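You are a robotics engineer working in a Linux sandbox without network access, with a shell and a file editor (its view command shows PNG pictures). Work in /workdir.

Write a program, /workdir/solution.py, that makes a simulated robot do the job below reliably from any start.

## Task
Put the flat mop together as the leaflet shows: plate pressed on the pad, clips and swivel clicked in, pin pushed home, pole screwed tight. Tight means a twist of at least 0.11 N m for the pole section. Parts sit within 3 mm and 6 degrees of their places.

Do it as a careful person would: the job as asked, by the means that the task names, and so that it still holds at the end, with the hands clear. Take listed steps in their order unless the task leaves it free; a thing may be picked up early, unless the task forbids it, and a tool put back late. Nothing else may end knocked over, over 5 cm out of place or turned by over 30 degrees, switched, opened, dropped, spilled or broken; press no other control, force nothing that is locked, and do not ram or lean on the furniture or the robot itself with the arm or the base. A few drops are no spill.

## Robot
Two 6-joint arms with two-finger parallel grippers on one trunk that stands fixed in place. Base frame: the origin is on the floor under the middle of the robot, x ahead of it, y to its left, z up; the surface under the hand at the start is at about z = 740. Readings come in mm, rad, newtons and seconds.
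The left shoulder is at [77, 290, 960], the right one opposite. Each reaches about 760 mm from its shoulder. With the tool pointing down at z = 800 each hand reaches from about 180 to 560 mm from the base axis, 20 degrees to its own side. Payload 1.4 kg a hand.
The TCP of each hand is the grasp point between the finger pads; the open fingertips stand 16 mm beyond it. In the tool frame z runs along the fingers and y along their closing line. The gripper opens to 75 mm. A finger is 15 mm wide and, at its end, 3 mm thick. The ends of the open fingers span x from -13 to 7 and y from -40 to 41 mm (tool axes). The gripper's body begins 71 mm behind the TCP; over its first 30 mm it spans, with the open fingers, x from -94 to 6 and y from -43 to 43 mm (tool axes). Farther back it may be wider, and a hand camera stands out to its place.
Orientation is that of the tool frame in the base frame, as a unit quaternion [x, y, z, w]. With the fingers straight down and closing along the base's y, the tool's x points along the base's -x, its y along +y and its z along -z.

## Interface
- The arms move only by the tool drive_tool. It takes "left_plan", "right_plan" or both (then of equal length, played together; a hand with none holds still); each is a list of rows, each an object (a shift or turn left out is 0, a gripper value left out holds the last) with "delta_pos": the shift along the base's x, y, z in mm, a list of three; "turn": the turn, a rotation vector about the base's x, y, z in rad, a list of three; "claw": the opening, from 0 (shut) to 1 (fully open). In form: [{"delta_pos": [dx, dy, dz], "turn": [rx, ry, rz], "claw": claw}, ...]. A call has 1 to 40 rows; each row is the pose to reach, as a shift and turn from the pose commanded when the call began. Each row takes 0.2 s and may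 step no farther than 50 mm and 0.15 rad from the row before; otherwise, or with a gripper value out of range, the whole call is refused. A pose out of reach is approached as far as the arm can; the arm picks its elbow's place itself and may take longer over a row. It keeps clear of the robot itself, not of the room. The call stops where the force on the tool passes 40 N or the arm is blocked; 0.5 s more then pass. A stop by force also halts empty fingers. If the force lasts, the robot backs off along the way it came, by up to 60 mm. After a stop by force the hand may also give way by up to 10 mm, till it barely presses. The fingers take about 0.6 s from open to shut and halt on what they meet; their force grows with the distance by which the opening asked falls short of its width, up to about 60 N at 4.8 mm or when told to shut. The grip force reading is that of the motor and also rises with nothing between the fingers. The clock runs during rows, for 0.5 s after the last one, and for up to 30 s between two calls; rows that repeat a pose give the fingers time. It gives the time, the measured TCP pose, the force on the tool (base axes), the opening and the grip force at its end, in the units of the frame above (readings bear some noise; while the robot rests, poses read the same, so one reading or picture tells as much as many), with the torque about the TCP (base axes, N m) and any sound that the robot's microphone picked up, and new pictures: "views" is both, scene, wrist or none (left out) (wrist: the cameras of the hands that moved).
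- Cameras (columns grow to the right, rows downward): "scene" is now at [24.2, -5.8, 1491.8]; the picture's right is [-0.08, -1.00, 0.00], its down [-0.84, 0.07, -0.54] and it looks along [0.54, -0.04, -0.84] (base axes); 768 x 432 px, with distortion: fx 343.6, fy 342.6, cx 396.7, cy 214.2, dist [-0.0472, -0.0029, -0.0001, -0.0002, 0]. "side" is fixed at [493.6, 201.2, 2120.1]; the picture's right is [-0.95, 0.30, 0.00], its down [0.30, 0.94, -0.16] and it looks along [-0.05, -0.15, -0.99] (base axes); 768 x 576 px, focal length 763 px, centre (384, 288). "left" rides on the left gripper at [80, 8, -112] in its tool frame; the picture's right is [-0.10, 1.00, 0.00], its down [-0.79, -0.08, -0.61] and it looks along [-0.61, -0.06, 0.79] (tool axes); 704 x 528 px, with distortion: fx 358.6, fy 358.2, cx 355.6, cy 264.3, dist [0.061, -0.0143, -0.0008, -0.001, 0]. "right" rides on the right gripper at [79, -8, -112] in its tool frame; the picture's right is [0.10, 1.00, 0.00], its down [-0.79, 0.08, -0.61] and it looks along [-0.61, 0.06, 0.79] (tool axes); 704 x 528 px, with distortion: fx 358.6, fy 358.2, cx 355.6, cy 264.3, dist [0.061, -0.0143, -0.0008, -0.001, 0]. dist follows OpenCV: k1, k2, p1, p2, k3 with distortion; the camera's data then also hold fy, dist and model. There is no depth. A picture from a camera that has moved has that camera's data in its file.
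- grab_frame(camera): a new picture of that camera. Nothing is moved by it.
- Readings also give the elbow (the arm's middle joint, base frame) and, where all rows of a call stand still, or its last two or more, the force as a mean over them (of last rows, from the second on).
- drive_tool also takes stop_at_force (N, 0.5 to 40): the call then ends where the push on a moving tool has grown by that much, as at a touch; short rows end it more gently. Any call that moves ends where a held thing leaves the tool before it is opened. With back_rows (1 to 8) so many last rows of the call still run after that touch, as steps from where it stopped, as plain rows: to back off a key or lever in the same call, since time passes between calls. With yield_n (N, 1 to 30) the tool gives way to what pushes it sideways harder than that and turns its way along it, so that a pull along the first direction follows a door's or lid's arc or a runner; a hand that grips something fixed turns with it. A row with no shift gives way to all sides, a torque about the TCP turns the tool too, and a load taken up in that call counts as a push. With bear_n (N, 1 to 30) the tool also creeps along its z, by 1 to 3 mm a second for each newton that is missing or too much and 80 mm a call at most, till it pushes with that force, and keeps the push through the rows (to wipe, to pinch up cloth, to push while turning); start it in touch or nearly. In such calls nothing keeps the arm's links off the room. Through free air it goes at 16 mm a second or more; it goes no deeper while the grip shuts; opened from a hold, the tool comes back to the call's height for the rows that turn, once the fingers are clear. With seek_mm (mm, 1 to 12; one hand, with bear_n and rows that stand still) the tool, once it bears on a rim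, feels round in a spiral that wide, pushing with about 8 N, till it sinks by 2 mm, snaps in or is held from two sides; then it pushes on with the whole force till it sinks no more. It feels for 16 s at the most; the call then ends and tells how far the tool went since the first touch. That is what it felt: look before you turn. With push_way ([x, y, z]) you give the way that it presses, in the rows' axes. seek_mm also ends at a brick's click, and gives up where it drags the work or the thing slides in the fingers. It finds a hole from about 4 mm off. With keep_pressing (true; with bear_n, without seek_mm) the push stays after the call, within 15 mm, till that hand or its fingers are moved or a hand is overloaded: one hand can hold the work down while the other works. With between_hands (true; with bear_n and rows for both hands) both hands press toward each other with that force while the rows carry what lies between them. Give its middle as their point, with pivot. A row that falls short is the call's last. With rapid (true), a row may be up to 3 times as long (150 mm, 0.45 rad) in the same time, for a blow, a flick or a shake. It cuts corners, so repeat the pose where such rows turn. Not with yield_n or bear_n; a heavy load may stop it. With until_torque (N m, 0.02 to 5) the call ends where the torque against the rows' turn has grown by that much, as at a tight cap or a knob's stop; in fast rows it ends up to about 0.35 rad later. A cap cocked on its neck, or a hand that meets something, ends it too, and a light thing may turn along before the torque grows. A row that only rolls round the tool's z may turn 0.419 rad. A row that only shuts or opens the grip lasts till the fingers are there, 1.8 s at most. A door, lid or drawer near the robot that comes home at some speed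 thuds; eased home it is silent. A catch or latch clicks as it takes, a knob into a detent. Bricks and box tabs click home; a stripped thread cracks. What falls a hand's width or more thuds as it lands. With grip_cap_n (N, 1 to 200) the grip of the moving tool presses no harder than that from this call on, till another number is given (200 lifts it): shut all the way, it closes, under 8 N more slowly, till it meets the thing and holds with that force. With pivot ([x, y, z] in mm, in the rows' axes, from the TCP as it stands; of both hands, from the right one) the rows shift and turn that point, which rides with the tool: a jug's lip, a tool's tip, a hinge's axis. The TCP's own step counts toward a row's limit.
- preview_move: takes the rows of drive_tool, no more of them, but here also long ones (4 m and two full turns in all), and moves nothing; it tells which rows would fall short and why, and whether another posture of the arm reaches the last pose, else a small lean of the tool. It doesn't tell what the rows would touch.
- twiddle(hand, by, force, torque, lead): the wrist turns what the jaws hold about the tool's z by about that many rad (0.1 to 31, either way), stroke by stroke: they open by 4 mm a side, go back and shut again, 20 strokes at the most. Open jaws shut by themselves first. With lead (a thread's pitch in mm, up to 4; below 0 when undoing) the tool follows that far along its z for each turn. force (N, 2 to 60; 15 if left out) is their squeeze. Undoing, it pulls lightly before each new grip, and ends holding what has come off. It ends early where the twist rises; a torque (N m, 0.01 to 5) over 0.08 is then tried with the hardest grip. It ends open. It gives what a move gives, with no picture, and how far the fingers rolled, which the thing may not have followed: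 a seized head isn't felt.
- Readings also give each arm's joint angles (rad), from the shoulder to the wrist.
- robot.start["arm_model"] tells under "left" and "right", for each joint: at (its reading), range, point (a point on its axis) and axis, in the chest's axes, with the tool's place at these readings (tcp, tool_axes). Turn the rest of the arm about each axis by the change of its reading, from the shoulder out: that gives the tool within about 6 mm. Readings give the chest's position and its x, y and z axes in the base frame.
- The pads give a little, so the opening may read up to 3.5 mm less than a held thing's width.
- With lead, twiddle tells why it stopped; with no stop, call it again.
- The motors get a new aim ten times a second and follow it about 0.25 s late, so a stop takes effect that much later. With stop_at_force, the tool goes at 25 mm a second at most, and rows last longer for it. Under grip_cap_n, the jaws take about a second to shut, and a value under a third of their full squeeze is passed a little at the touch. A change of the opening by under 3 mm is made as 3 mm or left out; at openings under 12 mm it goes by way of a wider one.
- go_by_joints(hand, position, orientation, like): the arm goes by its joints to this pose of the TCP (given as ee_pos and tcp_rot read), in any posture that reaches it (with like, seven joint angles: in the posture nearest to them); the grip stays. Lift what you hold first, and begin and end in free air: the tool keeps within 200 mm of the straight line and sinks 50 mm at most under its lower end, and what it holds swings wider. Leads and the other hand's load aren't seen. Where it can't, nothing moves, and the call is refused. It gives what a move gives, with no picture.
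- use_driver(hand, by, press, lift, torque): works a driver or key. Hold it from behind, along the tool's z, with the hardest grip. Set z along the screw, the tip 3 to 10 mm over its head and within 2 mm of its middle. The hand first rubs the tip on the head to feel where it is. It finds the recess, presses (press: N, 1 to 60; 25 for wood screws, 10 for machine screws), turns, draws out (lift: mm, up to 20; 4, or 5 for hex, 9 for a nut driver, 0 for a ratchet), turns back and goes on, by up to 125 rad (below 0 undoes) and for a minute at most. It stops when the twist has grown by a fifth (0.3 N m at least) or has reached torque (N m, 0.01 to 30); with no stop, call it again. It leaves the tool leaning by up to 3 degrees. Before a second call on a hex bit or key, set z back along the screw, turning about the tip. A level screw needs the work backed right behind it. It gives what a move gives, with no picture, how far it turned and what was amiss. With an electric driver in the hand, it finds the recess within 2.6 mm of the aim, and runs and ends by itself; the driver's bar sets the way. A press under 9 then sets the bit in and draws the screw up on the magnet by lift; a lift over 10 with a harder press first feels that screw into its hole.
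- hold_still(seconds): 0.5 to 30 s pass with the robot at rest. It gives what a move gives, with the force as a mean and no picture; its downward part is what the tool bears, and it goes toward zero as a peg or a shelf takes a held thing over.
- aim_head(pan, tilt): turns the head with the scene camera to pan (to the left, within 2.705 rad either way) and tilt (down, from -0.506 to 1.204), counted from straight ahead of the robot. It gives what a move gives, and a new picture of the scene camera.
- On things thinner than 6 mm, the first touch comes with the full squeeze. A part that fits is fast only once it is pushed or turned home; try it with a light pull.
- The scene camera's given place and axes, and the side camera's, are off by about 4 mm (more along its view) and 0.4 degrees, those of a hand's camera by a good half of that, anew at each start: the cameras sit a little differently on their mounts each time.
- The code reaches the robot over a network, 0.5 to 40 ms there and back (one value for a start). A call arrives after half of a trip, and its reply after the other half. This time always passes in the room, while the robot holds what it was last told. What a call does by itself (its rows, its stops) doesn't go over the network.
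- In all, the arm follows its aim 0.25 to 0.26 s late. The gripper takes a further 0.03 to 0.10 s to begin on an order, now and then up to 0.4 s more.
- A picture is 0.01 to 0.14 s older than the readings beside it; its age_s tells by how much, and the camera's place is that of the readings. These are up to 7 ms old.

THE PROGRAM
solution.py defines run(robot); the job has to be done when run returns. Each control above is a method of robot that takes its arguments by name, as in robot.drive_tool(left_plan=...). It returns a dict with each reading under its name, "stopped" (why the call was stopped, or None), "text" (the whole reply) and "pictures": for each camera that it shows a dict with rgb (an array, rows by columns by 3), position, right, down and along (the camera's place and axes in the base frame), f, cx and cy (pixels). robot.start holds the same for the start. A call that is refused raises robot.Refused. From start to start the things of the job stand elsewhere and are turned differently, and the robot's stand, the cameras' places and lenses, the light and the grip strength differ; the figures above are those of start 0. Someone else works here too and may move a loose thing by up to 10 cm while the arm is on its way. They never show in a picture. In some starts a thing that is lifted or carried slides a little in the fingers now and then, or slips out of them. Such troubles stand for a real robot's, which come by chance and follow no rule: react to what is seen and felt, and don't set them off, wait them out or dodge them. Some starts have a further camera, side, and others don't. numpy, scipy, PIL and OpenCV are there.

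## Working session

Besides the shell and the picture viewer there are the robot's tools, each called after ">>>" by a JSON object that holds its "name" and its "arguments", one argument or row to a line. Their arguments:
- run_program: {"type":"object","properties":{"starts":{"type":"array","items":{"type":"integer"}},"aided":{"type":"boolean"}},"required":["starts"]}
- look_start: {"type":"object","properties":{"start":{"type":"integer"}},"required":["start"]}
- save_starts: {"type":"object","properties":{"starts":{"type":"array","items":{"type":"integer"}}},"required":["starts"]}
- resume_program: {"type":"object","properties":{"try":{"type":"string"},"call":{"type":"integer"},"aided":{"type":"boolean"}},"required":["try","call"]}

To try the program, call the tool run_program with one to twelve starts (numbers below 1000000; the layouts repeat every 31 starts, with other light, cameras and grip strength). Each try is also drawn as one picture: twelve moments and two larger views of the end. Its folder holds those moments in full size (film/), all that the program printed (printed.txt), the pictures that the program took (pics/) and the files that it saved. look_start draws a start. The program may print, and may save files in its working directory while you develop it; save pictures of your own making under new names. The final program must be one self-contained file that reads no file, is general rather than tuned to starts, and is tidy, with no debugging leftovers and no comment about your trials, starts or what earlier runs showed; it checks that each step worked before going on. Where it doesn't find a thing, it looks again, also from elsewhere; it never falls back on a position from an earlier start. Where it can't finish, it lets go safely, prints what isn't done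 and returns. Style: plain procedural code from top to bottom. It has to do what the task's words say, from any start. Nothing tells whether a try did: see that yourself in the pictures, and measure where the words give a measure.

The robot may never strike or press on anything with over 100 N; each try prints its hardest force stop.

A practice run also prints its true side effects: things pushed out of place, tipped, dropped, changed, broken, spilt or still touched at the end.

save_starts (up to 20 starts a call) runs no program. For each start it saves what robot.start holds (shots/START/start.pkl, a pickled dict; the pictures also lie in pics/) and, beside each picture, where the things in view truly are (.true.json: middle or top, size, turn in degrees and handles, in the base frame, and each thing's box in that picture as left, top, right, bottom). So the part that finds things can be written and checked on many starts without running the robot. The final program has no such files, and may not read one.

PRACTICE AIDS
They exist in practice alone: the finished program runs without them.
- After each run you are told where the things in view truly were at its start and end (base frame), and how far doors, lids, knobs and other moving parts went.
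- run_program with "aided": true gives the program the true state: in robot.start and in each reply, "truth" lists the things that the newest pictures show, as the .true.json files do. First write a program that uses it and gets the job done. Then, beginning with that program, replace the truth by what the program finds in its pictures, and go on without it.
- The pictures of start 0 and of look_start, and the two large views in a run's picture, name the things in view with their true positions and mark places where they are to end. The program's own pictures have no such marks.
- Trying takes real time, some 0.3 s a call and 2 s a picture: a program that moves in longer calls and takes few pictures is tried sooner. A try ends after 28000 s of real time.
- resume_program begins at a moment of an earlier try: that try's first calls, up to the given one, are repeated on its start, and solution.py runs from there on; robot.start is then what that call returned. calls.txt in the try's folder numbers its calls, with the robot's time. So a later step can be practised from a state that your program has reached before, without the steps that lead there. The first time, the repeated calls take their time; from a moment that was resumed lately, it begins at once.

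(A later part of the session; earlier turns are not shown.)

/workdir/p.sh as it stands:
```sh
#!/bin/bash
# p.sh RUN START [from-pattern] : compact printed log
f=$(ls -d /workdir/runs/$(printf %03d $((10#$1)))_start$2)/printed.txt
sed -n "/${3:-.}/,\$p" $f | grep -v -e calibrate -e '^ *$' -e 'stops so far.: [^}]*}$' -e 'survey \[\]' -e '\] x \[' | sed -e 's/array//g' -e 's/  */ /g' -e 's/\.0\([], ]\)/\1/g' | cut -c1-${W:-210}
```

```bash
cd /workdir && cat src/g_find.py
```

```text
# ---------------------------------------------------------------- close looks and calibration
# Every close look at the resting plate refines the arms' calibration (a Kalman filter whose last three
# states are the plate's shift and turn on the table).

JOINT_NOISE = np.radians([0.2, 0.15, 0.15, 0.25, 0.2, 0.2])


def mop_pieces(*without):
    return [(FORMS["plate"], np.eye(4))] + [(form_of(name), seat) for name, seat in S["seat"].items() if name not in ("pad", *without)]


def plate_may_have_moved(mm=30.0, degrees=10.0):
    S["P"][28:, 28:] += np.diag([mm, mm, math.radians(degrees)]) ** 2


def plate_height():
    return TABLE + (PAD_TOP if "pad" in S["seat"] else 0)


def plate_error(hand, seen, x):
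    """The twist from where the plate should lie to where a camera's sight of it puts it, and its slope in the states."""
    def error(x):
        lying = nudged(level(S["at"]["plate"], plate_height()), np.r_[x[28:30], 0, 0, 0, x[30]])
        return twist(tool_at(hand, S["q"][hand], x) @ S["mount"][hand] @ seen, lying)

    at = error(x)
    return at, np.array([error(x + 1e-5 * step) - at for step in np.eye(len(x))]).T / 1e-5


def arm_noise(hand, point):
    J = jacobian(hand, S["q"][hand])
    J[:3] -= skew(point - tool(hand)[:3, 3]) @ J[3:]
    return J @ np.diag(JOINT_NOISE ** 2) @ J.T + np.linalg.inv(belief(0.5, 0.1))


def sight_plate(view):
    """Fit the resting plate in a hand's view and learn from it. Gives the fit, in the frame of the corrected view."""
    hand, expected = view["hand"], S["at"]["plate"]
    H = plate_error(hand, inv(view["T"]) @ expected, S["x"])[1]
    noise = arm_noise(hand, expected[:3, 3])
    cov, best = H @ S["P"] @ H.T + 2 * noise, None
    wide = np.sqrt(np.trace(cov[:3, :3])) > 8
    for attempt in range(8 if wide else 3):
        start = nudged(expected, S["rng"].multivariate_normal(np.zeros(6), cov) * min(attempt, 0.6))
        result = fit([view], [body(mop_pieces(), expected, np.linalg.inv(cov), start)], surroundings("plate", *S["seat"]),
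                     (40, 28, 20, 14, 10, 7, 5, 3, 2, 2) if wide or attempt else (12, 8, 5, 3, 2, 2))[0]
        best = result if best is None or result["score"] > best["score"] else best
        if best["score"] > 0.72:
            break
    if best["score"] < 0.45 or best["count"] < 40:
        return None
    seen, x = inv(view["T"]) @ best["T"], S["x"]
    repeats = sum(np.abs(q - S["q"][hand]).max() < 0.2 for q in S["used"].setdefault(hand, []))
    noise = (noise + 0.4 * np.linalg.inv(best["info"] + belief(100, 30))) * (1 + repeats) ** 2
    for _ in range(3):
        error, H = plate_error(hand, seen, x)
        error = error + H @ (S["x"] - x)
        spread = H @ S["P"] @ H.T + noise
        K = S["P"] @ H.T @ np.linalg.inv(spread)
        x = S["x"] - K @ error
    best["surprise"] = error @ np.linalg.solve(spread, error)
    if best["surprise"] < 40:
        S["used"][hand].append(S["q"][hand])
        put("plate", nudged(level(expected, plate_height()), np.r_[x[28:30], 0, 0, 0, x[30]]))
        S["x"], S["P"] = np.r_[x[:28], 0, 0, 0], S["P"] - K @ H @ S["P"]
        view["T"] = tool(hand) @ S["mount"][hand]
    return dict(best, T=view["T"] @ seen)


def viewpoint(hand, point, name, distance=(190, 260), roll=None, avoid=(), slope=(50, 88), room=22, toward=None):
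    """A clear posture from which a hand's camera sees a point, unlike the sight lines in `avoid`."""
    rng, n = S["rng"], 900
    down, azimuth = np.radians(rng.uniform(*slope, n)), rng.uniform(-math.pi, math.pi, n)
    sight = np.column_stack([np.cos(down) * np.cos(azimuth), np.cos(down) * np.sin(azimuth), -np.sin(down)])
    far = rng.uniform(distance[0], distance[1] + 150, n)
    R = spin(2, azimuth) @ spin(1, down + math.pi / 2) @ spin(2, rng.uniform(-math.pi, math.pi, n)) @ spin(0, -0.22)
    T = pose(R, point - sight * far[:, None]) @ inv(S["mount"][hand])
    q, ok = joints_for(hand, T, 0.12)
    cost = np.maximum(0, far - distance[1]) / 40 + 2 * np.abs(down - math.radians(sum(slope) / 2))
    cost += 0.4 * np.abs(q - S["q"][hand])[:, 3:].sum(1) if roll is None else 3 * np.abs(q[:, 5] - roll)
    if toward is not None:
        cost += 5 * (1 - np.cos(azimuth - math.atan2(toward[1], toward[0])))
    for line in avoid:
        cost += 4 * np.maximum(0, sight @ line - 0.8) / 0.2
    best = np.flatnonzero(ok)[np.argsort(cost[ok])][:120]
    if len(best):
        best = best[clearance(hand, q[best], 75, floor=TABLE + 15, alone=OTHER[hand] not in S["busy"]) > room]
    blockers = [(form, U) for form, U in surroundings(name, "pad", "plate")] + [({"solids": [SHELF]}, np.eye(4))]
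    for k in best:
        eye = point - sight[k] * far[k]
        if not any(crosses(form["solids"], apply(inv(U), eye), apply(inv(U), point)[None], 6, 0.8)[0] for form, U in blockers):
            return q[k], sight[k]
    return None, None


def align_camera(hand, views):
    """Correct where a hand's camera sits, by how it sees the open fingers."""
    fits = [fit_one(dict(view, T=S["mount"][hand], free=np.ones_like(view["free"])), finger_edges(hand), np.eye(4),
                    belief(2.2, 0.25), reaches=(14, 14, 10, 7, 5, 3, 2, 2)) for view in views]
    best = max(fits, key=lambda result: result["score"])
    if best["score"] > 0.55:
        S["mount"][hand] = inv(best["T"]) @ S["mount"][hand]


def calibrate(hand):
    """Look at the plate from three postures to learn how this arm differs from its readings."""
    learnt, lines, shots = 0, [], []
    for roll in (-1.2, 0.0, 1.2, -0.6, 0.6):
        q, line = viewpoint(hand, S["at"]["plate"][:3, 3], "plate", (240, 320), roll, lines, (40, 85), 40)
        if q is not None and learnt < 3:
            travel(hand, q, 75.0)
            lines.append(line)
            shots.append(hand_view(hand))
            if len(shots) == 1:
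                mount = S["mount"][hand]
            S["mount"][hand] = mount
            align_camera(hand, shots)
            shots[-1]["T"] = tool(hand) @ S["mount"][hand]
            result = spot_plate(shots[-1])
            learnt += result is not None
            note(hand, 'calibrate', result and (round(result['score'], 2), round(result['surprise'], 1)))
    if learnt < 2:
        raise Trouble(f"the {hand} camera doesn't find the plate")


def plate_lies_flat():
    return abs(S["at"]["plate"][2, 3] - plate_height()) < 4 and S["at"]["plate"][2, 2] > math.cos(0.03)


def leaning_plate(view, T):
    """Fit the plate where it lies on other things."""
    prior = belief((10, 10, 8), (6, 3, 4), T[:3, :3])
    starts = [T] + [nudged(T, S["rng"].multivariate_normal(np.zeros(6), 0.5 * np.linalg.inv(prior))) for _ in range(5)]
    best = max((fit([view], [body(mop_pieces(), T, prior, start)], surroundings("plate", *S["seat"]), (20, 14, 10, 7, 5, 3, 2, 2))[0]
                for start in starts), key=lambda result: result["score"])
    note('leaning plate', round(best['score'], 2), round(best['count']), best['T'][2])
    if best["score"] < 0.55 or best["count"] < 40:
        return None
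    put("plate", best["T"])
    return best


def spot_plate(view):
    """Find the resting plate in a hand's view, also if it has been moved or leans on something."""
    before = S["at"]["plate"]
    result = sight_plate(view) if plate_lies_flat() else leaning_plate(view, before)
    if result is not None and result.get("surprise", 0) < 40:
        return result
    found = result or search(view, "plate", before[:3, 3], 200, apart=S["seat"])
    if not found or found.get("match", 1) < 0.25:
        return None
    T = level(nearest_twin("plate", found["T"], before), plate_height())
    put("plate", T)
    plate_may_have_moved()
    result = sight_plate(view)
    if result is None or result["surprise"] >= 40:
        result = leaning_plate(view, shifted(T, 6 * UP))
    if result is None:
        put("plate", before)
    return result


def spot(view, name):
    """Find a resting thing in a hand's view, first where it was and then round there, and note its place."""
    if name == "plate":
        return spot_plate(view)
    T, result = S["at"][name], None
    if name in S["seen"] or name in ("pad", "holder", "pole"):
        result = fit_one(view, form_of(name), T, belief((5, 5, 2), (1, 1, 5)), surroundings(name), (14, 10, 7, 5, 3, 2, 2))
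    if result is None or result["score"] < 0.62:
        found = search(view, name, apply(T, middle_of(name)), 160, [rest_like(name, T)])
        if found and found["match"] > 0.25 and (result is None or found["score"] > result["score"] + 0.08):
            result = dict(found, T=nearest_twin(name, found["T"], T))
    note('spot', name, result and (round(result['score'], 2), round(result['count']), round(result.get('match', 9), 2), twist(result['T'], T) * (1, 1, 1, 57, 57, 57)))
    if result is None or result["score"] < 0.4 or result["count"] < 15:
        return None
    put(name, result["T"])
    S["seen"].add(name)
    return result


def hands_by_distance(point):
    return sorted(HANDS, key=lambda hand: np.linalg.norm((point - arm_base(hand))[:2]))


def close_view(name, point, distance, slope, lines, toward=None):
    """A hand's view of a point from another side than the sight lines so far, or None."""
    for hand in hands_by_distance(point):
        q, line = viewpoint(hand, point, name, distance, avoid=lines, slope=slope, toward=toward)
        if q is not None:
            travel(hand, q, 75.0)
            lines.append(line)
            return hand_view(hand)
    return None


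def glance(name):
    """Look at a resting thing from close by, from another side if need be. Tells whether it is there."""
    lines = []
    for _ in range(3):
        view = close_view(name, apply(S["at"][name], middle_of(name)), (190, 240) if name in SMALL_PARTS else (280, 340),
                          (30, 60) if name in ("socket", "pole") else (50, 85), lines)
        if view and spot(view, name):
            return True
    return False


def inspect(name):
    """Make sure how a thing lies. If it isn't where it was, the head looks for it, and then the hands do."""
    for stage in range(4):
        if stage == 1:
            look_round()
        elif stage > 1:
            hunt(name)
        if examine(name) if name in S["upset"] and kind_of(name) in RESTS else glance(name):
            S["upset"].discard(name)
            return
        S["upset"].add(name)
    raise Trouble(f"the {kind_of(name)} can't be found")


def examine(name):
    """Tell from three sides how a thing lies that has fallen or been knocked. Tells whether it is there."""
    point, lines = apply(S["at"][name], middle_of(name)), []
    views = [close_view(name, point, (280, 340) if name == "pole" else (180, 240), slope, lines) for slope in ((55, 80), (32, 52), (32, 52))]
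    views = [view for view in views if view]
    masks, best = [own_pixels(view, name) for view in views], None
    starts = [T for rest in rests_of(name) for view in views for _, T, _ in candidates(view, name, point, 70, [rest])[:2]] + [S["at"][name]]
    if name == "pole":
        starts += [T @ pose(spin(0, math.pi), 2 * middle_of(name)) for T in starts if T[2, 2] < 0.9]
    for T in starts:
        for lean in (1.5, 14):
            loose = [dict(view, loose=belief(1.5, 0.2)) for view in views]
            result = fit(loose, [body([(form_of(name), np.eye(4))], T, belief((10, 10, 2 + lean / 2), (lean, lean, 12)))],
                         surroundings(name), (20, 14, 10, 7, 5, 3, 2, 2))[0]
            cover = np.mean([overlap(view, name, result["T"], *mask) for view, mask in zip(loose, masks)])
            sunk = TABLE + foot_of(name, result["T"][:3, :3]) - result["T"][2, 3]
            result.update(cover=cover, merit=result["score"] + 1.5 * cover - 0.06 * (lean > 2) - 0.08 * max(0, sunk - 2.5))
            best = result if best is None or result["merit"] > best["merit"] else best
    note('examine', name, len(views), best and (round(best['score'], 2), round(best['cover'], 2), best['T'][2, :3], apply(best['T'], middle_of(name))), truly(kind_of(name)))
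    if best is None or best["score"] < (0.3 if best["cover"] > 0.3 else 0.55):
        return False
    put(name, best["T"])
    S["seen"].add(name)
    return True


def hunt(name):
    """Search the table with the hands' cameras for a thing that the head's camera doesn't find."""
    overview, near = S["overview"], S["at"][name][:3, 3] if name in S["at"] else None
    grid = np.array([(x, y, TABLE + 25) for x in range(160, 721, 20) for y in range(-600, 601, 20)], float)
    grid = grid[table_margin(grid) > 0]
    uv = np.clip(project(overview, grid).round().astype(int), 0, np.array(overview["free"].shape[::-1]) - 1)
    hidden = (silhouette(overview, TALL, 3) | (overview["free"] == 0))[uv[:, 1], uv[:, 0]]
    chance = 0.02 + hidden * (grid[:, 0] < 660) + (0 if near is None else 4 * np.exp(-(np.linalg.norm(grid - near, axis=1) / 120) ** 2))
    chance *= gaps(grid[:, None], np.zeros(1), obstacles((name,)), 45.0) > 0
    covered = np.linalg.norm(grid[:, None] - grid, axis=2) < 110
    for _ in range(20):
        point = grid[(covered @ chance).argmax()]
        chance *= np.where(np.linalg.norm(grid - point, axis=1) < 110, 0.05, 1)
        hand = hands_by_distance(point)[0]
        q, _ = viewpoint(hand, point, name, (280, 340), slope=(45, 88))
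        if q is not None:
            travel(hand, q, 75.0)
            found = search(hand_view(hand), name, apart=S["seat"] if name == "plate" else ())
            note('hunt', name, point, found and (round(found['match'], 2), round(found['score'], 2)))
            if found and found["match"] > 0.4 and found["score"] > 0.35:
                put(name, found["T"])
                return
    raise Trouble(f"the {kind_of(name)} can't be found")


def look_round():
    """Park both arms and find the loose things anew with the head's camera; what it doesn't see well keeps its place."""
    for hand in HANDS:
        park(hand)
    before = dict(S["at"])
    names = [name for name in THINGS if name not in S["seat"] and (name != "plate" or not S["seat"] or name in S["upset"])]
    matches = survey(head_view(), names)
    note('look round', {name: round(matches.get(name, 0), 2) for name in names}, S['upset'])
    for name in (name for name in names if name in before):
        T = S["at"].get(name)
        moved = T is not None and np.linalg.norm(apply(T, middle_of(name)) - apply(before[name], middle_of(name))) > 16
        if T is None or not (name in S["upset"] or (moved and matches[name] > 0.5)):
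            put(name, before[name])
        elif name == "plate":
            put(name, level(nearest_twin(name, T, before[name]), plate_height()))
            plate_may_have_moved(10, 2)
        elif rest_like(name, before[name]) is not rest_like(name, T):
            S["upset"].add(name)
    S["seen"].clear()


SMALL_PARTS = ("socket", "pin", "fork", "clip1", "clip2")
PARTS = ("plate", "pad", "pole", "socket", "pin", "fork", "clip1", "clip2")
THINGS = ("leaflet", "plate", "pad", "holder", "pole", "socket", "pin", "fork", "clip1", "clip2")
```

```bash
cd /workdir && W=220 ./p.sh 38 8 | head -52 | tail -48; echo; W=220 ./p.sh 38 1 | head -42
```

```text
[21 t=50] plan plate right final 48.6 tilts [50. 50.] [639.66 -26.41 749. ]
[26 t=64] at grasp [ 0.6 0.64 0.47 -0.24 -0.11 0.05]
[29 t=66] load plate 0.97 101 [ 0. -0.03 0.13 -0.21 0.08 -0.19]
[29 t=66] route 785 15 100 2
[31 t=69] load plate 0.87 91 [ 0. -0.03 0.09 -0.12 0.06 -0.03]
[33 t=73] load plate 0.83 87 [-0.01 -0.07 0.16 -0.14 0.04 -0.04]
[38 t=82] pad 2 0.83 0.88 175 [ 2.34 -0.65 35.61 0.61 -0.69 -0.07] <pad [646, -30, 744] 104 0> <plate [646, -31, 797] -76 1>
[40 t=86] stroke 0 [ 1.7 0.14 15.15]
[42 t=90] stroke 1 [ 1. 1.69 12.78]
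[44 t=94] stroke 2 [-0.03 0.3 8.17]
[45 t=94] load plate 0.92 96 [ 0.17 0.08 -0.25 0.19 -0.14 0.05]
[46 t=94] landing 9 0.87 [ 1.97 -0.72 0.2 0.02 -0.05 0.24] [ 1.62 -0.41 8.4 -0.09 -0. -0.15] <pad [646, -30, 744] 104 0> <plate [644, -30, 770] -77 0>
[48 t=98] stroke 0 [0.7 0.63 6.52]
[50 t=102] stroke 1 [-0.95 -0.53 2.42]
[52 t=106] stroke 2 [-0.44 -0.15 2.95]
[53 t=106] load plate 0.95 100 [ 0.73 0.06 0.02 0.16 -0.15 0.14]
[54 t=106] landing 4.5 0.57 [ 4.19 -1.06 0.18 -0.02 -0.04 0.56] [ 3.29 -1.26 2.57 0.09 0.02 0.29] <pad [646, -30, 744] 104 0> <plate [642, -30, 765] -76 1>
[56 t=111] stroke 0 [0.86 0.16 4.99]
[58 t=115] stroke 1 [-0.48 -0.4 3.58]
[59 t=115] load plate 0.9 97 [ 1.11 0.02 0.47 0.4 -0.52 0.38]
[60 t=115] landing 4.5 0.5 [-1.4 -0.85 0.09 0.04 0. -0.12] [-2.24 -1.33 2.53 0.06 -0.29 -0.82] <pad [646, -30, 744] 104 0> <plate [638, -28, 766] -77 1>
[62 t=119] stroke 0 [-2.16 -0.28 1.47]
[64 t=123] stroke 1 [-0.19 0.55 4.56]
[65 t=123] load plate 0.9 97 [-0.28 -0. -0.23 0.03 0.24 -0.06]
[66 t=123] landing 4.5 0.54 [ 3.06 0.26 0.09 -0.07 -0.01 0.58] [2.89 0.81 5.01 0.11 0.26 0.58] <pad [646, -30, 744] 104 0> <plate [640, -27, 768] -76 1>
[68 t=127] stroke 0 [0.6 0.24 5.62]
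[70 t=131] stroke 1 [0.68 0.04 5.21]
[72 t=135] stroke 2 [-0.26 -0.61 4.18]
[73 t=135] load plate 0.9 98 [ 0.88 0.01 0.36 0.31 -0.43 0.4 ]
[74 t=135] landing 4.5 0.49 [-1.63 -1.2 0.09 0.05 0.01 -0.08] [-2.19 -1.86 3.38 0.34 -0.19 -0.74] <pad [646, -30, 744] 104 0> <plate [637, -28, 767] -77 1>
[76 t=139] stroke 0 [-0.67 0.21 3.76]
[78 t=143] stroke 1 [-0.77 -0.96 3.21]
[80 t=148] stroke 2 [ 1.37 -0.64 5.67]
[82 t=152] stroke 3 [ 0.63 -0.31 5.98]
[83 t=152] load plate 0.89 96 [-0.38 0. -0.17 -0.09 0.29 -0.12]
[84 t=152] landing 4.5 0.51 [ 3.05 1. 0.05 -0.07 -0.02 0.48] [ 3.79 0.73 6.44 -0.27 -0.12 0.55] <pad [646, -30, 744] 104 0> <plate [640, -26, 769] -76 1>
[86 t=154] went on 6.435974763090144 [ 4.19 2.08 -1.04]
[88 t=158] REPLY drive_tool stopped in row 13 (right hand): the arm was blocked; the commanded pose is now the measured one {}
[88 t=158] press failed stopped in row 13 (right hand): the arm was blocked; the commanded pose is now the measured one
[95 t=164] load plate 0.78 85 [ 0.57 0.01 0.28 0.28 -0.83 0.42]
[99 t=172] lifted 118 [0.08 0.14 0.16 0.17] <pad [635, -34, 775] 104 2> <plate [631, -29, 792] -77 2>
[100 t=177] STEP first clip clicked in
[100 t=177] bench [430. 20. 749.] 54.4309905374282 2.6902083381311237
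[100 t=177] route 852 15 100 2
[102 t=182] load plate 0.89 97 [-0.06 -0. -0.01 0.31 -0.07 0.09]
[103 t=186] set down plate [-4.06 0.81 0.22 0.61 0.7 0.51]
[107 t=195] adrift [-0.86 1.56 -0.88 0.48 -0.36 -1.01]
[108 t=196] afresh [-0.25 0.34 -0.19 0.18 -0.21 -0.27]

[2 t=7] STEP things found
[4 t=9] survey {'leaflet': 0.9, 'plate': 0.82, 'pad': 0.82, 'holder': 0.48, 'pole': 0.62, 'socket': 0.59, 'pin': 0.74, 'fork': 0.82, 'clip1': 0.85, 'clip2': 0.74}
[17 t=41] STEP plate pressed on the pad
[19 t=44] spot pad (0.99, 222, 9, ([ 1.15, -7.62, 0.22, -0.36, 0.32, -1.43]))
[21 t=46] plan plate right final 40.6 tilts [5. 5.] [ 443.26 -132.1 749. ]
[26 t=58] at grasp [-0.58 -0.58 -0.53 -0.3 0.35 0.25]
[29 t=60] load plate 0.75 113 [ 0.05 0.18 0.05 0.06 -0.03 0.02]
[29 t=60] route 852 15 100 2
[30 t=64] REPLY drive_tool stopped in row 12 (right hand): the held thing left the tool; the commanded pose is now the measured one {'heard': 'thud'}
[30 t=64] TROUBLE stopped in row 12 (right hand): the held thing left the tool; the commanded pose is now the measured one
[35 t=73] adrift [-0.09 0.19 0. -0.44 -0.52 -0.68]
[36 t=74] afresh [-0.09 0.26 -0.09 -0.32 -0.55 -0.76]
[37 t=74] look round {'leaflet': 0.89, 'plate': 0.76, 'pad': 0, 'holder': 0.5, 'pole': 0.62, 'socket': 0.58, 'pin': 0.74, 'fork': 0.82, 'clip1': 0.84, 'clip2': 0.78} {'plate'}
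[37 t=74] STEP plate pressed on the pad
[39 t=81] plan plate right final 48.6 tilts [5. 5.] [ 443.26 -132.1 749. ]
[43 t=88] leaning plate 0.93 335 [ -0. 0. 1. 744.51]
[44 t=92] at grasp [-1.52 -0.62 -0.24 -0.02 0.24 0.03]
[47 t=95] load plate 0.89 252 [-0.17 0.06 -0.14 0.05 -0.13 0.07]
[49 t=96] load plate 0.89 251 [-0. -0.03 0.01 -0.01 0.02 -0.01]
[51 t=100] load plate 0.9 253 [ 0. -0.01 -0. -0. -0.01 0.01]
[56 t=110] pad 2 0.88 0 0 [-1.59 -0.59 32.32 0.07 -0.08 -0.04] <pad [492, -139, 781] -96 0> <plate [450, -128, 798] -95 0>
[56 t=110] TROUBLE the plate or the pad isn't where it should be
[64 t=122] route 817 15 100 2
[65 t=124] REPLY drive_tool stopped in row 9 (right hand): the held thing left the tool; the commanded pose is now the measured one {}
[65 t=124] TROUBLE stopped in row 9 (right hand): the held thing left the tool; the commanded pose is now the measured one
[70 t=134] adrift [ 0.22 -0.36 0.33 -0.54 0.19 0.32]
[71 t=135] afresh [ 0.17 -0.17 0.32 -0.34 0.15 0.26]
[72 t=135] look round {'leaflet': 0.9, 'plate': 0.82, 'pad': 0, 'holder': 0.49, 'pole': 0.62, 'socket': 0.61, 'pin': 0.73, 'fork': 0.8, 'clip1': 0.83, 'clip2': 0.72} {'plate'}
[72 t=135] STEP plate pressed on the pad
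[74 t=141] spot pad (0, 0, 9, ([0., 0., 0., 0., 0., 0.]))
[76 t=146] spot pad (0.02, 5, 9, ([ 3.1 , -0.04, -0.1 , 0.05, 0. , 6.09]))
[78 t=148] spot pad (0.02, 4, 9, ([-0.07, -0.54, -0.11, -0.08, 0. , 0.15]))
[80 t=155] look round {'leaflet': 0.9, 'plate': 0.81, 'pad': 0, 'holder': 0.47, 'pole': 0.63, 'socket': 0.61, 'pin': 0.76, 'fork': 0.8, 'clip1': 0.82, 'clip2': 0.72} {'plate', 'pad'}
[82 t=162] spot pad (0.01, 3, 9, ([ 0.08, 0.46, 0.08, 0.06, 0.02, -0.76]))
[84 t=166] spot pad (0, 0, 9, ([0., 0., 0., 0., 0., 0.]))
[86 t=170] spot pad (0, 0, 9, ([ 0., 0., 0., -0., 0., -0.]))
[88 t=172] hunt pad [ 460. -140. 765.] (0.25, 0.0)
[90 t=174] hunt pad [ 340. -120. 765.] None
[92 t=176] hunt pad [ 500. -280. 765.] (0.29, 0.0)
[94 t=178] hunt pad [480. -20. 765.] (0.22, 0.02)
[96 t=182] hunt pad [ 280. -300. 765.] (0.28, 0.0)
[98 t=184] hunt pad [ 400. -500. 765.] None
```

```bash
cd /workdir && cat s1.py; cat dev.py | head -70; cat src/x_log.py | head -75
```

```text
import sys
exec(open('dev.py').read())
run,start=sys.argv[1:3]; L=load(run,start); off=L[0].get('offset',0)
ims=[]
for c in sys.argv[3:]:
    c=int(c); i=c-off if c>=0 else len(L)+c
    while not L[i]['pictures']: i-=1
    cam=list(L[i]['pictures'])[0]
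    im=pic(L[i],cam)['rgb'][:,:,::-1].copy(); im=cv2.resize(im,(528,396),interpolation=cv2.INTER_AREA)
    cv2.putText(im,f'{i+off} {cam}',(5,18),0,0.6,(0,0,255),2); ims.append(im)
while len(ims)%2 and len(ims)>1: ims.append(ims[0]*0)
cv2.imwrite('v/a.png',np.vstack([np.hstack(ims[k:k+2]) for k in range(0,len(ims),2)]))
import sys,pickle,glob
for f in ('a_kin','b_shapes','b_parts','c_plan','d_vision','e_robot','f_see','g_find','h_grasp','x_dog','x_log'):
    exec(open(f'/workdir/src/{f}.py').read())
from lg import pic,crop
from mont import mont
exec(open('/workdir/viz.py').read())
def load(run,start=None):
    d=glob.glob(f'/workdir/runs/{int(run):03d}_start{"*" if start is None else start}')[0]
    return pickle.load(open(d+'/log.pkl','rb'))
def restore(e):
    S.clear(); S.update(pickle.loads(pickle.dumps(e['S']))); take_readings(e)
def view_of(L,i,cam=None):
    e=L[i]; restore(e); cam=cam or list(e['pictures'])[0]
    v=make_view(pic(e,cam))
    if cam!='scene': v=dict(v,T=tool(cam)@S['mount'][cam],hand=cam)
    hide_robot(v,cam); v=balance(v,cam)
    return dict(v,reach=5) if cam=='scene' else v
def note(*a): print(*a)
def rectify(v,T,z,x0,x1,y0,y1,s=4,grid=10):
    xs,ys=np.meshgrid(np.arange(x0,x1,1/s),np.arange(y1,y0,-1/s))
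    uv=project(v,apply(T,np.column_stack([xs.ravel(),ys.ravel(),np.full(xs.size,z)]))).reshape(*xs.shape,2).astype(np.float32)
    im=np.clip(cv2.remap(v['rgb'],uv,None,cv2.INTER_CUBIC)[:,:,::-1]*1.2,0,255).astype(np.uint8).copy()
    for x in np.arange(math.ceil(x0/grid)*grid,x1,grid):
        for y in np.arange(math.ceil(y0/grid)*grid,y1,grid): cv2.circle(im,(round((x-x0)*s),round((y1-y)*s)),1,(0,0,255),-1)
    return im
def show(L,i,names,s=2,size=(230,200),label=None,after=True):
    v=view_of(L,i); at=L[i+1]['S']['at'] if after and i+1<len(L) else S['at']
    c=project(v,apply(at[names[0]],middle_of(names[0]))[None])[0]
    c=np.clip(c,np.array(size)/2,np.array(v['free'].shape[::-1])-np.array(size)/2)
    return draw(v,[(form_of(n),at[n]) for n in names],s,c,size,label or str(i))


# ---- development logging
import pickle
LOG = []
np.set_printoptions(precision=2, suppress=True, linewidth=170)


class Spy:
    def __init__(self, robot):
        self.robot = robot; self.start = robot.start; self.Refused = robot.Refused
        self.keep('start', {}, robot.start); LOG[0]['offset'] = globals().get('OFFSET', 0)

    def keep(self, name, kw, r):
        e = {k: v for k, v in r.items() if k not in ('pictures', 'text')}
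        e['pictures'] = {c: dict(p, rgb=cv2.imencode('.jpg', p['rgb'][:, :, ::-1], [cv2.IMWRITE_JPEG_QUALITY, 97, cv2.IMWRITE_JPEG_SAMPLING_FACTOR, cv2.IMWRITE_JPEG_SAMPLING_FACTOR_444])[1]) for c, p in r.get('pictures', {}).items()}
        e['call'] = name; e['kw'] = kw
        e['S'] = pickle.loads(pickle.dumps({k: v for k, v in S.items() if k not in ('robot', 'views', 'overview')}))
        LOG.append(e)

    def __getattr__(self, name):
        def f(**kw):
            _DOG['in_call'] = True
            try: r = getattr(self.robot, name)(**kw)
            finally: _DOG.update(in_call=False, t=time.time())
            self.keep(name, kw, r)
            extra = {k: v for k, v in r.items() if k not in self.start and k not in ('stopped', 'text', 'taken', 'pictures', 'truth') and 'allow a turn' not in k and 'mean force' not in k and 'stops so far' not in k and 'stopped in' not in k and 'is in reach' not in k}
            if extra or r.get('stopped'): note('REPLY', name, r.get('stopped'), extra)
            return r
        return f


np.set_printoptions(legacy='1.25')


def note(*a):
    t = [e['time'] for e in LOG if 'time' in e]
    print(f'[{len(LOG) - 1 + LOG[0]["offset"]} t={t[-1]:.0f}]', *a, flush=True)


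def finish():
    print(' ' * 2600)
    _DOG['done'] = True
    print('real time', round(time.time() - _DOG['t0']), 'cpu', round(time.process_time()), 'calls', len(LOG), 'pictures', sum(len(e['pictures']) for e in LOG))
    pickle.dump(LOG, open('log.pkl', 'wb'))


def truth_things(r):
    names = {'mop pad': 'pad', 'mop plate': 'plate', 'pole socket': 'socket', 'hinge pin': 'pin', 'end clip': 'clip', 'swivel fork': 'fork', 'pole section': 'pole', 'mop parts holder': 'holder', 'mop leaflet': 'leaflet'}
    out = {}
    for t in r['truth']:
        n = names[t['name']]; R = spin(2, math.radians(t['yaw']))
        mid = {'pin': (0, 5.5, 0)}.get(n, (0, 0, t['size'][2] / 2))
        if n == 'fork' and t['tilt'] > 45: R = R @ spin(0, math.pi / 2)
        if n == 'clip': n += '2' if 'clip1' in out else '1'
        out[n] = pose(R, np.array(t['centre']) - R @ mid)
    return out


def truly(*names):
    r = [e for e in LOG if e.get('truth')]
    return ' '.join(f"<{t['name'].split()[-1]} {t['centre']} {t['yaw']} {t['tilt']}>" for t in r[-1]['truth'] if any(n in t['name'] for n in names)) if r else ''


def D(d):
    return np.asarray(d) * (1, 1, 1, 57.3, 57.3, 57.3)


def resume_state(robot):
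    import base64, zlib
    S.clear(); S.update(pickle.loads(zlib.decompress(base64.b64decode(STATE)))); S.setdefault('upset', set()); S['robot'] = robot; take_readings(robot.start)
```

```bash
cd /workdir && cat src/d_vision.py
```

```text
# ---------------------------------------------------------------- pictures and edge fitting


def camera_pose(picture):
    U, _, V = np.linalg.svd(np.column_stack([picture["right"], picture["down"], picture["along"]]))
    return pose(U @ V, picture["position"])


def make_view(picture):
    rgb = picture["rgb"].astype(np.float32)
    return {"rgb": rgb, "T": camera_pose(picture), "f": np.array([picture["f"], picture.get("fy", picture["f"])]),
            "c": np.array([picture["cx"], picture["cy"]]), "dist": np.array(picture.get("dist", np.zeros(5)), float),
            "free": np.ones(rgb.shape[:2], np.uint8)}


def project(view, points):
    X = apply(inv(view["T"]), points)
    z = np.maximum(X[:, 2], 1.0)
    x, y = np.clip(X[:, 0] / z, -1.8, 1.8), np.clip(X[:, 1] / z, -1.8, 1.8)
    k1, k2, p1, p2, _ = view["dist"]
    r2 = np.minimum(x * x + y * y, 2.5)
    g = 1 + r2 * (k1 + k2 * r2)
    return np.column_stack([x * g + 2 * p1 * x * y + p2 * (r2 + 2 * x * x),
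                            y * g + 2 * p2 * x * y + p1 * (r2 + 2 * y * y)]) * view["f"] + view["c"]


def rays(view, uv):
    K = np.array([[view["f"][0], 0, view["c"][0]], [0, view["f"][1], view["c"][1]], [0, 0, 1]])
    n = cv2.undistortPoints(np.asarray(uv, float).reshape(-1, 1, 2), K, view["dist"])[:, 0]
    return np.column_stack([n, np.ones(len(n))]) @ view["T"][:3, :3].T


def on_level(view, uv, z):
    d = rays(view, uv)
    return view["T"][:3, 3] + d * ((z - view["T"][2, 3]) / np.minimum(d[:, 2], -0.02))[:, None]


def crosses(solids, eye, points, grow, far):
    """Which of the rays from the eye through the points meet a solid before `far` (1 at the point)."""
    hit = np.zeros(len(points), bool)
    for s in solids:
        N = s["planes"][:, :3]
        rate = (points - eye) @ N.T
        rate[np.abs(rate) < 1e-9] = 1e-9
        t = -(N @ eye + s["planes"][:, 3] - grow) / rate
        enter = np.where(rate < 0, t, 0).max(1)
        hit |= enter < np.minimum(np.where(rate > 0, t, np.inf).min(1), far)
    return hit


def visible_edges(view, form, T, others=()):
    """The edge samples of a shape that a view can show: points, pixels, outward pixel normals, kinds."""
    eye = apply(inv(T), view["T"][:3, 3])
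    kind, sight = form["kind"], eye - form["core"]
    sight /= np.linalg.norm(sight, axis=1)[:, None]
    f1, f2 = (sight * form["n1"]).sum(1), (sight * form["n2"]).sum(1)
    out = np.cross(form["tangent"], sight)
    length = np.linalg.norm(out, axis=1)
    out /= np.maximum(length, 1e-6)[:, None]
    flat = kind >= RIM
    way = np.where(flat[:, None], form["n2"], form["n1"] + form["n2"])
    out[(kind != BARREL) & ((out * way).sum(1) < 0)] *= -1
    keep = (length > 0.2) & np.where(flat, f1 > 0.2, (kind == BARREL) | (f1 * f2 < 0))
    if (kind == BORDER).any():
        keep &= (kind == BORDER) == ("hand" in view)
    index = np.flatnonzero(keep)
    P, out = (form["core"] + out * form["radius"][:, None])[index], out[index]
    ok = ~crosses(form["solids"], eye, P, -0.35, 1.0)
    ok &= flat[index] | ~crosses(form["solids"], eye, P + 1.2 * out, 0.0, 9.0)
    X = apply(T, P)
    for other, U in others:
        back = inv(U)
        ok &= ~crosses(other["solids"], apply(back, view["T"][:3, 3]), apply(back, X), 0.3, 0.99)
        if other["colour"] == form["colour"]:
            ok &= flat[index] | ~crosses(other["painted"], apply(back, view["T"][:3, 3]), apply(back @ T, P + 1.2 * out), 0.0, 9.0)
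    uv = project(view, X)
    h, w = view["free"].shape
    ok &= (uv > 4).all(1) & (uv < (w - 5, h - 5)).all(1) & ((X - view["T"][:3, 3]) @ view["T"][:3, 2] > 30)
    ok[ok] = view["free"][uv[ok, 1].round().astype(int), uv[ok, 0].round().astype(int)] > 0
    X, uv, index = X[ok], uv[ok], index[ok]
    t = project(view, X + 0.1 * form["tangent"][index] @ T[:3, :3].T) - uv
    normal = t[:, ::-1] * (1, -1) / np.maximum(np.linalg.norm(t, axis=1), 1e-9)[:, None]
    normal *= np.sign(((project(view, X + 0.1 * out[ok] @ T[:3, :3].T) - uv) * normal).sum(1))[:, None]
    return X, uv, normal, kind[index], index


def tint(rgb):
    """How far a colour leans to blue-green (above 0) or to red (below 0), whatever its brightness."""
    cool = (rgb[..., 1] + rgb[..., 2]) / 2
    return (cool - rgb[..., 0]) / (cool + rgb[..., 0] + 12)


TINTS = {"teal": (0.13, 1.0), "grey": (-0.01, 0.13), "red": (-1.0, -0.28), "white": (-0.02, 0.2), "wood": (-0.35, -0.14),
         "paper": (-0.05, 0.06), "dark": (-0.1, 0.15)}


def find_edges(view, colour, uv, normal, kind, reach):
    """For each sample the offset of the best edge along its normal (px), and that edge's quality (0 to 1)."""
    s = np.arange(-reach - 3.0, reach + 3.01, 0.5)
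    along = normal[:, ::-1] * (1, -1)
    grid = (uv[:, None] + normal[:, None] * s[None, :, None]).astype(np.float32)
    profile = sum(cv2.remap(view["rgb"], grid + (k * along[:, None]).astype(np.float32), None, cv2.INTER_LINEAR,
                            borderMode=cv2.BORDER_REPLICATE) for k in (-1.5, -0.5, 0.5, 1.5)) / 4
    n = len(s)
    inside, outside = profile[:, 1:n - 9], profile[:, 9:n - 1]
    step = profile[:, 3:n - 7] - profile[:, 7:n - 3]
    light = (inside.mean(2) + outside.mean(2)) / 2 + 15
    low, high = TINTS[colour]
    own = tint(inside)
    belongs = np.exp(-(np.maximum(0, np.maximum(low - own, own - high)) / 0.05) ** 2)
    change = own - tint(outside)
    if colour == "teal":
        change = np.maximum(change, 0)
    elif (kind == BORDER).any():
        change, belongs = np.minimum(change, 0), np.exp(-(np.maximum(0, np.maximum(-0.03 - own, own - 0.07)) / 0.04) ** 2)
    hue_step = ((step[..., 1] + step[..., 2]) / 2 - step[..., 0]) / light * np.sign(change)
    outline = np.maximum(hue_step, 0) * np.clip(np.abs(change) / 0.08, 0, 1)
    if colour == "grey":
        shaded = (inside.mean(2) < 70) & (own > -0.07) & (own < 0.2)
        backdrop = (outside.mean(2) > 160) | (tint(outside) < -0.04) | (tint(outside) > 0.17) | (tint(outside) < 0.02) & (outside.mean(2) > 100)
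        outline += 0.2 * np.maximum(-step.mean(2) / light, 0) * (shaded & backdrop)
        belongs = np.maximum(belongs, shaded)
    belongs = belongs * cv2.remap(view["free"], grid[:, 5:n - 5].copy(), None, cv2.INTER_NEAREST)
    response = np.where((kind == RIM)[:, None], np.maximum(step.mean(2) / light * (-1 if colour == "dark" else 1), 0), outline)
    mid = response[:, 1:-1]
    peak = (mid >= response[:, :-2]) & (mid > response[:, 2:])
    at = s[6:n - 6]
    strength = mid * belongs[:, 1:-1] * peak
    best = (np.sqrt(strength) * np.exp(-0.7 * (at / reach) ** 2)).argmax(1)
    rows = np.arange(len(uv))
    a, b, c = (response[rows, best + k] for k in range(3))
    offset = at[best] + 0.25 * np.clip((a - c) / np.minimum(a - 2 * b + c, -1e-6), -1, 1)
    return offset, np.clip((strength[rows, best] - 0.035) / 0.07, 0, 1)


def belief(mm, degrees, R=None):
    """The information matrix for these uncertainties along and about the axes R."""
    W = np.diag(1 / np.r_[np.ones(3) * mm, np.radians(np.ones(3) * degrees)] ** 2)
    B = np.kron(np.eye(2), np.eye(3) if R is None else R)
    return B @ W @ B.T


def edge_jacobian(view, X, normal, origin):
    C = apply(inv(view["T"]), X)
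    g = np.column_stack([normal, -(normal * C[:, :2]).sum(1) / C[:, 2]]) * (view["f"][0] / C[:, 2:])
    g = g @ view["T"][:3, :3].T
    return np.hstack([g, np.cross(X - origin, g)])


def body(pieces, T, prior, start=None):
    """Something to fit: shapes with their poses in a common frame, where that frame is expected and how surely."""
    return {"pieces": pieces, "T": T, "prior": prior, "start": T if start is None else start}


def fit(views, bodies, others=(), reaches=(10, 7, 5, 3, 2, 2)):
    """Fit the poses of some bodies to the edges in some views; a view with a "loose" prior is shifted as well.

    Gives for each body its pose, the share and number of its edge samples that were met, and its covariance.
    """
    origin, count = pose(None, bodies[0]["T"][:3, 3]), len(bodies)
    expected, poses = [b["T"] for b in bodies] + [origin] * len(views), [b["start"] for b in bodies] + [origin] * len(views)
    prior = block_diag(*[b["prior"] for b in bodies], *[view.get("loose", belief(0.01, 0.001)) for view in views])
    for reach in reaches:
        J, offset, quality, owner = [np.zeros((0, len(prior)))], [np.zeros(0)], [np.zeros(0)], [np.zeros(0)]
        placed = [(k, form, poses[k] @ seat) for k, b in enumerate(bodies) for form, seat in b["pieces"]]
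        for j, view in enumerate(views, count):
            view = dict(view, T=poses[j] @ inv(origin) @ view["T"])
            for k, form, T in placed:
                X, uv, normal, kind, _ = visible_edges(view, form, T, list(others) + [p[1:] for p in placed if p[2] is not T])
                if len(X):
                    o, w = find_edges(view, form["colour"], uv, normal, kind, min(reach, view.get("reach", 99)))
                    rows = np.zeros((len(X), len(prior)))
                    rows[:, 6 * k:6 * k + 6] = edge_jacobian(view, X, normal, poses[k][:3, 3])
                    rows[:, 6 * j:6 * j + 6] = -edge_jacobian(view, X, normal, poses[j][:3, 3])
                    J, offset, quality, owner = J + [rows], offset + [o], quality + [w], owner + [np.full(len(X), k)]
        J, offset, quality, owner = np.vstack(J), np.concatenate(offset), np.concatenate(quality), np.concatenate(owner)
        away, d = np.concatenate([twist(T, T0) for T, T0 in zip(poses, expected)]), np.zeros(len(prior))
        for scale in np.geomspace(0.6 * reach, max(0.5, 0.15 * reach), 5):
            w = quality / (1 + ((offset - J @ d) / scale) ** 2) ** 2 / max(1.0, 0.3 * reach) ** 2
            H = J.T @ (J * w[:, None])
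            d = np.linalg.solve(H + prior, J.T @ (w * offset) - prior @ away)
        poses = [nudged(T, d[6 * k:6 * k + 6]) for k, T in enumerate(poses)]
    for view, T in zip(views, poses[count:]):
        view["T"] = T @ inv(origin) @ view["T"] if "loose" in view else view["T"]
    pixels_per_mm = np.linalg.norm(J.reshape(len(J), len(poses), 6)[:, :count, :3], axis=(1, 2))
    good, C = quality * np.exp(-0.5 * ((offset - J @ d) / np.maximum(0.8, 0.35 * pixels_per_mm)) ** 2), np.linalg.inv(H + prior)
    return [{"T": poses[k], "score": good[owner == k].sum() / max(12, (owner == k).sum()), "count": good[owner == k].sum(),
             "cov": C[6 * k:6 * k + 6, 6 * k:6 * k + 6], "info": H[6 * k:6 * k + 6, 6 * k:6 * k + 6]} for k in range(count)]


def fit_one(view, form, T, prior, others=(), reaches=(10, 7, 5, 3, 2, 2), start=None):
    return fit([view], [body([(form, np.eye(4))], T, prior, start)], others, reaches)[0]
```

```bash
cd /workdir && python3 s1.py 38 8 36 38 54 99 && cat src/f_see.py | sed -n 1,215p
```

```text
# ---------------------------------------------------------------- looking

TAN = np.array([138.0, 130.0, 105.0])
TALL = ("leaflet", "pole", "socket", "holder")


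def polygons(view, point_sets):
    return [cv2.convexHull(project(view, points).astype(np.float32))[:, 0] for points in point_sets
            if ((points - view["T"][:3, 3]) @ view["T"][:3, 2]).max() > 20]


def paint(size, outlines, grow=0):
    image = np.zeros(size, np.uint8)
    for outline in outlines:
        cv2.fillConvexPoly(image, np.round(outline * 8).astype(np.int32), 1, cv2.LINE_8, 3)
    return cv2.dilate(image, np.ones((2 * grow + 1,) * 2, np.uint8)) > 0


def silhouette(view, names, grow):
    sets = [apply(S["at"][name], s["points"]) for name in names if name in S["at"] for s in form_of(name)["solids"]]
    return paint(view["free"].shape, polygons(view, sets), grow)


def hide_robot(view, camera):
    """Mark what the robot's own parts cover in a view."""
    for hand in HANDS:
        sets = [apply(tool(hand), piece) for piece in gripper_pieces(hand, S["opening"][hand])]
        view["free"][paint(view["free"].shape, polygons(view, sets), 3 if hand == camera else 6)] = 0
        if hand != camera:
            centres, radii = (a[0][40:] if a.ndim > 1 else a[40:] for a in arm_balls(hand, S["q"][hand][None], hand_balls(hand, 75)))
            depth = (centres - view["T"][:3, 3]) @ view["T"][:3, 2]
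            for uv, radius, z in zip(project(view, centres), radii, depth):
                if z > 40:
                    cv2.circle(view["free"], (round(uv[0]), round(uv[1])), round((radius + 4) * view["f"][0] / z), 0, -1)
    if camera == "scene":
        rim_ = samples((162, -432, 862), (162, 432, 862), 50)
        outline = np.round(project(view, np.vstack([rim_, (-60, 432, 862), (-60, -432, 862)]))).astype(np.int32)
        cv2.fillPoly(view["free"], [outline], 0)


def balance(view, camera):
    """Take the camera's colour cast and brightness out, by the table's colour, and sort the pixels by colour."""
    h, w = view["free"].shape
    grid = np.mgrid[4:w:8, 4:h:8].reshape(2, -1).T
    bare = (view["free"] > 0) & ~silhouette(view, S["at"], 4)
    grid = grid[bare[grid[:, 1], grid[:, 0]] & (table_margin(on_level(view, grid, TABLE)) > 20)]
    L = np.log(view["rgb"][grid[:, 1], grid[:, 0]] + 1)
    gain = S["gain"].get(camera, np.ones(3))
    for width in (0.09,) if camera in S["gain"] else (0.16, 0.07):
        d = L + np.log(gain / TAN)
        tan = (np.abs(d - d[:, 1:2]).max(1) < width) & (d[:, 1] > -1)
        if tan.sum() > 60:
            gain = S["gain"][camera] = gain / np.exp(np.median(d[tan], axis=0))
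    view["rgb"] *= gain.astype(np.float32)
    L = np.log((cv2.GaussianBlur(view["rgb"], (0, 0), 0.6 if camera == "scene" else 1.0) + 4) / (TAN + 4))
    red, blue, light = L[..., 0] - L[..., 1], L[..., 2] - L[..., 1], L[..., 1]
    pale = (blue > 0.13) & (red > -0.33) & (red < 0.1)
    view["is"] = {"teal": (red <= -0.33) & (blue > 0.1), "red": red > 0.38, "wood": (red > 0.09) & (blue < -0.07),
                  "grey": pale & (light < 0.12) & (light > -1.1), "white": pale & (light > -0.05),
                  "table": (np.abs(red) < 0.08) & (np.abs(blue) < 0.06) & (light > -0.5)}
    bright = cv2.findContours(((blue > 0.08) & (light > 0.28)).astype(np.uint8), cv2.RETR_EXTERNAL, cv2.CHAIN_APPROX_SIMPLE)[0]
    view["is"]["paper"] = cv2.drawContours(np.zeros((h, w), np.uint8), bright, -1, 1, -1) > 0
    view["light"] = light
    return view


def head_view():
    view = make_view(call("grab_frame", camera="scene")["pictures"]["scene"])
    hide_robot(view, "scene")
    return dict(balance(view, "scene"), reach=5)


def hand_view(hand):
    picture = call("grab_frame", camera=hand)["pictures"][hand]
    view = dict(make_view(picture), T=tool(hand) @ S["mount"][hand], hand=hand)
    hide_robot(view, hand)
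    return balance(view, hand)


def find_table(view):
    """The table's top as a rectangle, from the pixels of its colour."""
    count, labels, stats, _ = cv2.connectedComponentsWithStats(
        cv2.morphologyEx((view["is"]["table"] & (view["free"] > 0)).astype(np.uint8), cv2.MORPH_OPEN, np.ones((9, 9))))
    if count < 2:
        raise Trouble("the table isn't in sight")
    points = on_level(view, np.argwhere(labels == 1 + stats[1:, 4].argmax())[:, ::-1], TABLE)
    centre, size, angle = cv2.minAreaRect(points[:, :2].astype(np.float32))
    S["table"] = pose(spin(2, math.radians(angle)), (*centre, TABLE)), np.array(size) / 2


def support_at(point, name):
    """The height of what a thing would rest on here."""
    tops = [TABLE]
    for other, half, top in (("pad", (175, 57), PAD_TOP), ("plate", (165, 47), PLATE_TOP)):
        if other in S["at"] and name not in (other, "pad", "leaflet", "holder") and not holder_of(other):
            if (np.abs(apply(inv(S["at"][other]), point)[:2]) < half).all():
                tops.append(S["at"][other][2, 3] + top)
    return max(tops)


def resting(name, R, point):
    """The pose of a thing that rests, turned like this, with its middle over a point."""
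    upright_pole = name == "pole" and R[2, 2] > 0.9
    height = (TABLE + 12 if upright_pole else support_at(point, name)) + foot_of(name, R)
    return pose(R, np.r_[(point - R @ middle_of(name))[:2], height])


def surroundings(*names):
    return [(form_of(name), T) for name, T in S["at"].items() if name not in names]


def own_pixels(view, name, apart=()):
    """The pixels that have a thing's colour and aren't explained by other things, and those that can't tell."""
    form, known = form_of(name), [other for other in S["at"] if other != name and other not in apart]
    own = view["is"][form["colour"]].copy()
    alike = [other for other in known if form_of(other)["colour"] == form["colour"] or other in ("leaflet", "pole")]
    grow = 3 if "hand" not in view else 7
    unknown = (view["free"] == 0) | (own & silhouette(view, alike, grow)) | silhouette(view, set(known) & set(TALL), 0)
    if form["colour"] in ("grey", "teal"):
        edging = silhouette(view, [other for other in known if other in ("pad", "plate", "socket")], grow)
        dark = view["light"] < np.median(view["light"][edging]) - 0.4 if edging.any() else own
        solid = cv2.morphologyEx(own.astype(np.uint8), cv2.MORPH_OPEN, np.ones((2 * grow - 1,) * 2)) > 0
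        own &= ~edging | (solid & dark if form["colour"] == "grey" else solid)
    return own & ~unknown, unknown


def overlap(view, name, T, own, unknown):
    """How well a thing's silhouette and the pixels of its colour round it cover each other (0 to 1)."""
    outlines = polygons(view, [apply(T, s["points"]) for s in form_of(name)["painted"]])
    inside, around = (paint(own.shape, outlines, grow) & ~unknown for grow in (0, 15))
    return (inside & own).sum() / max(1, (inside | (around & own)).sum())


def candidates(view, name, near=None, within=150.0, rests=None, apart=()):
    """Poses at which a thing's silhouette matches the pixels of its colour, the best first, with their scores."""
    form, (own, unknown) = form_of(name), own_pixels(view, name, apart)
    count, labels, stats, centres = cv2.connectedComponentsWithStats(own.astype(np.uint8))
    anchor = form["painted"][0]["points"].mean(0) if name in ("pole", "leaflet") else middle_of(name)
    found = []
    for k in 1 + np.argsort(-stats[1:, 4])[:14]:
        for order, rest in enumerate(rests or rests_of(name)):
            half_turn = abs(rest[2, 2]) > 0.99 and name not in ("pin", "leaflet")
            yaws = np.arange(0, math.pi if half_turn else 2 * math.pi, math.radians({"plate": 7.5, "pad": 7.5, "pole": 3}.get(name, 15)))
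            yaws = np.radians(np.arange(-130, -49, 5)) if name == "leaflet" else yaws[:1] if name == "pole" and half_turn else yaws
            for yaw in yaws:
                match = match_silhouette(view, name, spin(2, yaw) @ rest, anchor, centres[k], stats[k, 4], own, unknown, near, within)
                if match is None:
                    break
                found.append((match[0] - 0.03 * order, match[1], k))
    return sorted(found, key=lambda f: -f[0])


def match_silhouette(view, name, R, anchor, pixel, area, own, unknown, near, within):
    T = resting(name, R, on_level(view, [pixel], TABLE + 15)[0])
    for _ in range(2):
        spot = apply(T, anchor)
        T = resting(name, R, apply(T, middle_of(name)) + on_level(view, [pixel], spot[2])[0] - spot)
    middle = apply(T, middle_of(name))
    if table_margin(middle) < -40 or (near is not None and np.linalg.norm((middle - near)[:2]) > within):
        return None
    outlines = polygons(view, [apply(T, s["points"]) for s in form_of(name)["painted"]])
    size = sum(cv2.contourArea(outline) for outline in outlines)
    if not outlines or not 0.1 * size < area < 12 * size:
        return None
    scale = min(1.0, 26 / math.sqrt(size))
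    rim_, slack = 3, max(4, round(0.5 * math.sqrt(size) * scale))
    low = np.floor(np.vstack(outlines).min(0) * scale) - rim_ - 1
    width, height = (np.ceil(np.vstack(outlines).max(0) * scale) + rim_ + 2 - low).astype(int)
    shapes = [(outline * scale - low) * 3 + 1 for outline in outlines]
    inside, around = (cv2.resize(paint((3 * height, 3 * width), shapes, grow).astype(np.float32), (width, height),
                                 interpolation=cv2.INTER_AREA) for grow in (0, 3 * rim_))
    M = np.array([[scale, 0, slack - low[0]], [0, scale, slack - low[1]]])
    hits, blind = (cv2.warpAffine(mask.view(np.uint8), M, (width + 2 * slack, height + 2 * slack), flags=cv2.INTER_NEAREST,
                                  borderValue=border).astype(np.float32) for mask, border in ((own, 0), (unknown, 1)))
    score = (cv2.matchTemplate(hits, 3 * inside - around, cv2.TM_CCORR) + 1.3 * cv2.matchTemplate(blind, inside, cv2.TM_CCORR)) / inside.sum() - 1
    _, best, _, where = cv2.minMaxLoc(score)
    spot = apply(T, anchor)
    moved = on_level(view, project(view, spot[None]) + (np.array(where) - slack) / scale, spot[2])[0]
    return best, resting(name, R, middle + moved - spot)


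def search(view, name, near=None, within=150.0, rests=None, apart=()):
    """Find a thing in a view: the best few silhouettes are fitted to the edges, and the best fit is given."""
    close, best = "hand" in view, None
    found = candidates(view, name, near, within, rests, apart)
    for match, T, _ in [f for f in found[:6 if close else 3] if f[0] > max(0.05, found[0][0] - 0.25)]:
        for lean in (0.8, 15) if close and kind_of(name) in ("socket", "clip", "fork", "pin") else (0.8,) if close else (0.2,):
            prior = belief((12, 12, max(lean / 2, 2 if close else 1)), (lean, lean, 12))
            reaches = (14, 10, 7, 5, 3, 2, 2) if close else (5, 4, 3, 2, 2)
            result = fit_one(view, form_of(name), T, prior, surroundings(name, *apart), reaches)
            result.update(match=match, merit=result["score"] + (0.4 if close else 1.5) * match - 0.1 * (lean > 1))
            if best is None or result["merit"] > best["merit"]:
                best = result
            if result["score"] > 0.75:
                break
    return best


def survey(view, names):
    """Find these things in a view of the head's camera, the big ones first. Gives how well each was matched."""
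    before, matches = {name: S["at"].pop(name) for name in names if name in S["at"]}, {}
    for name in names:
        for rests in ([rest_like(name, before[name]) if name in before else rests_of(name)[0]], None):
            result = search(view, name, rests=rests, apart=S["seat"] if name == "plate" else ())
            if result and result["match"] > (0.55 if rests and kind_of(name) in RESTS else 0.15):
                S["at"][name], matches[name] = result["T"], result["match"]
                break
    S["overview"] = view
    return matches
```

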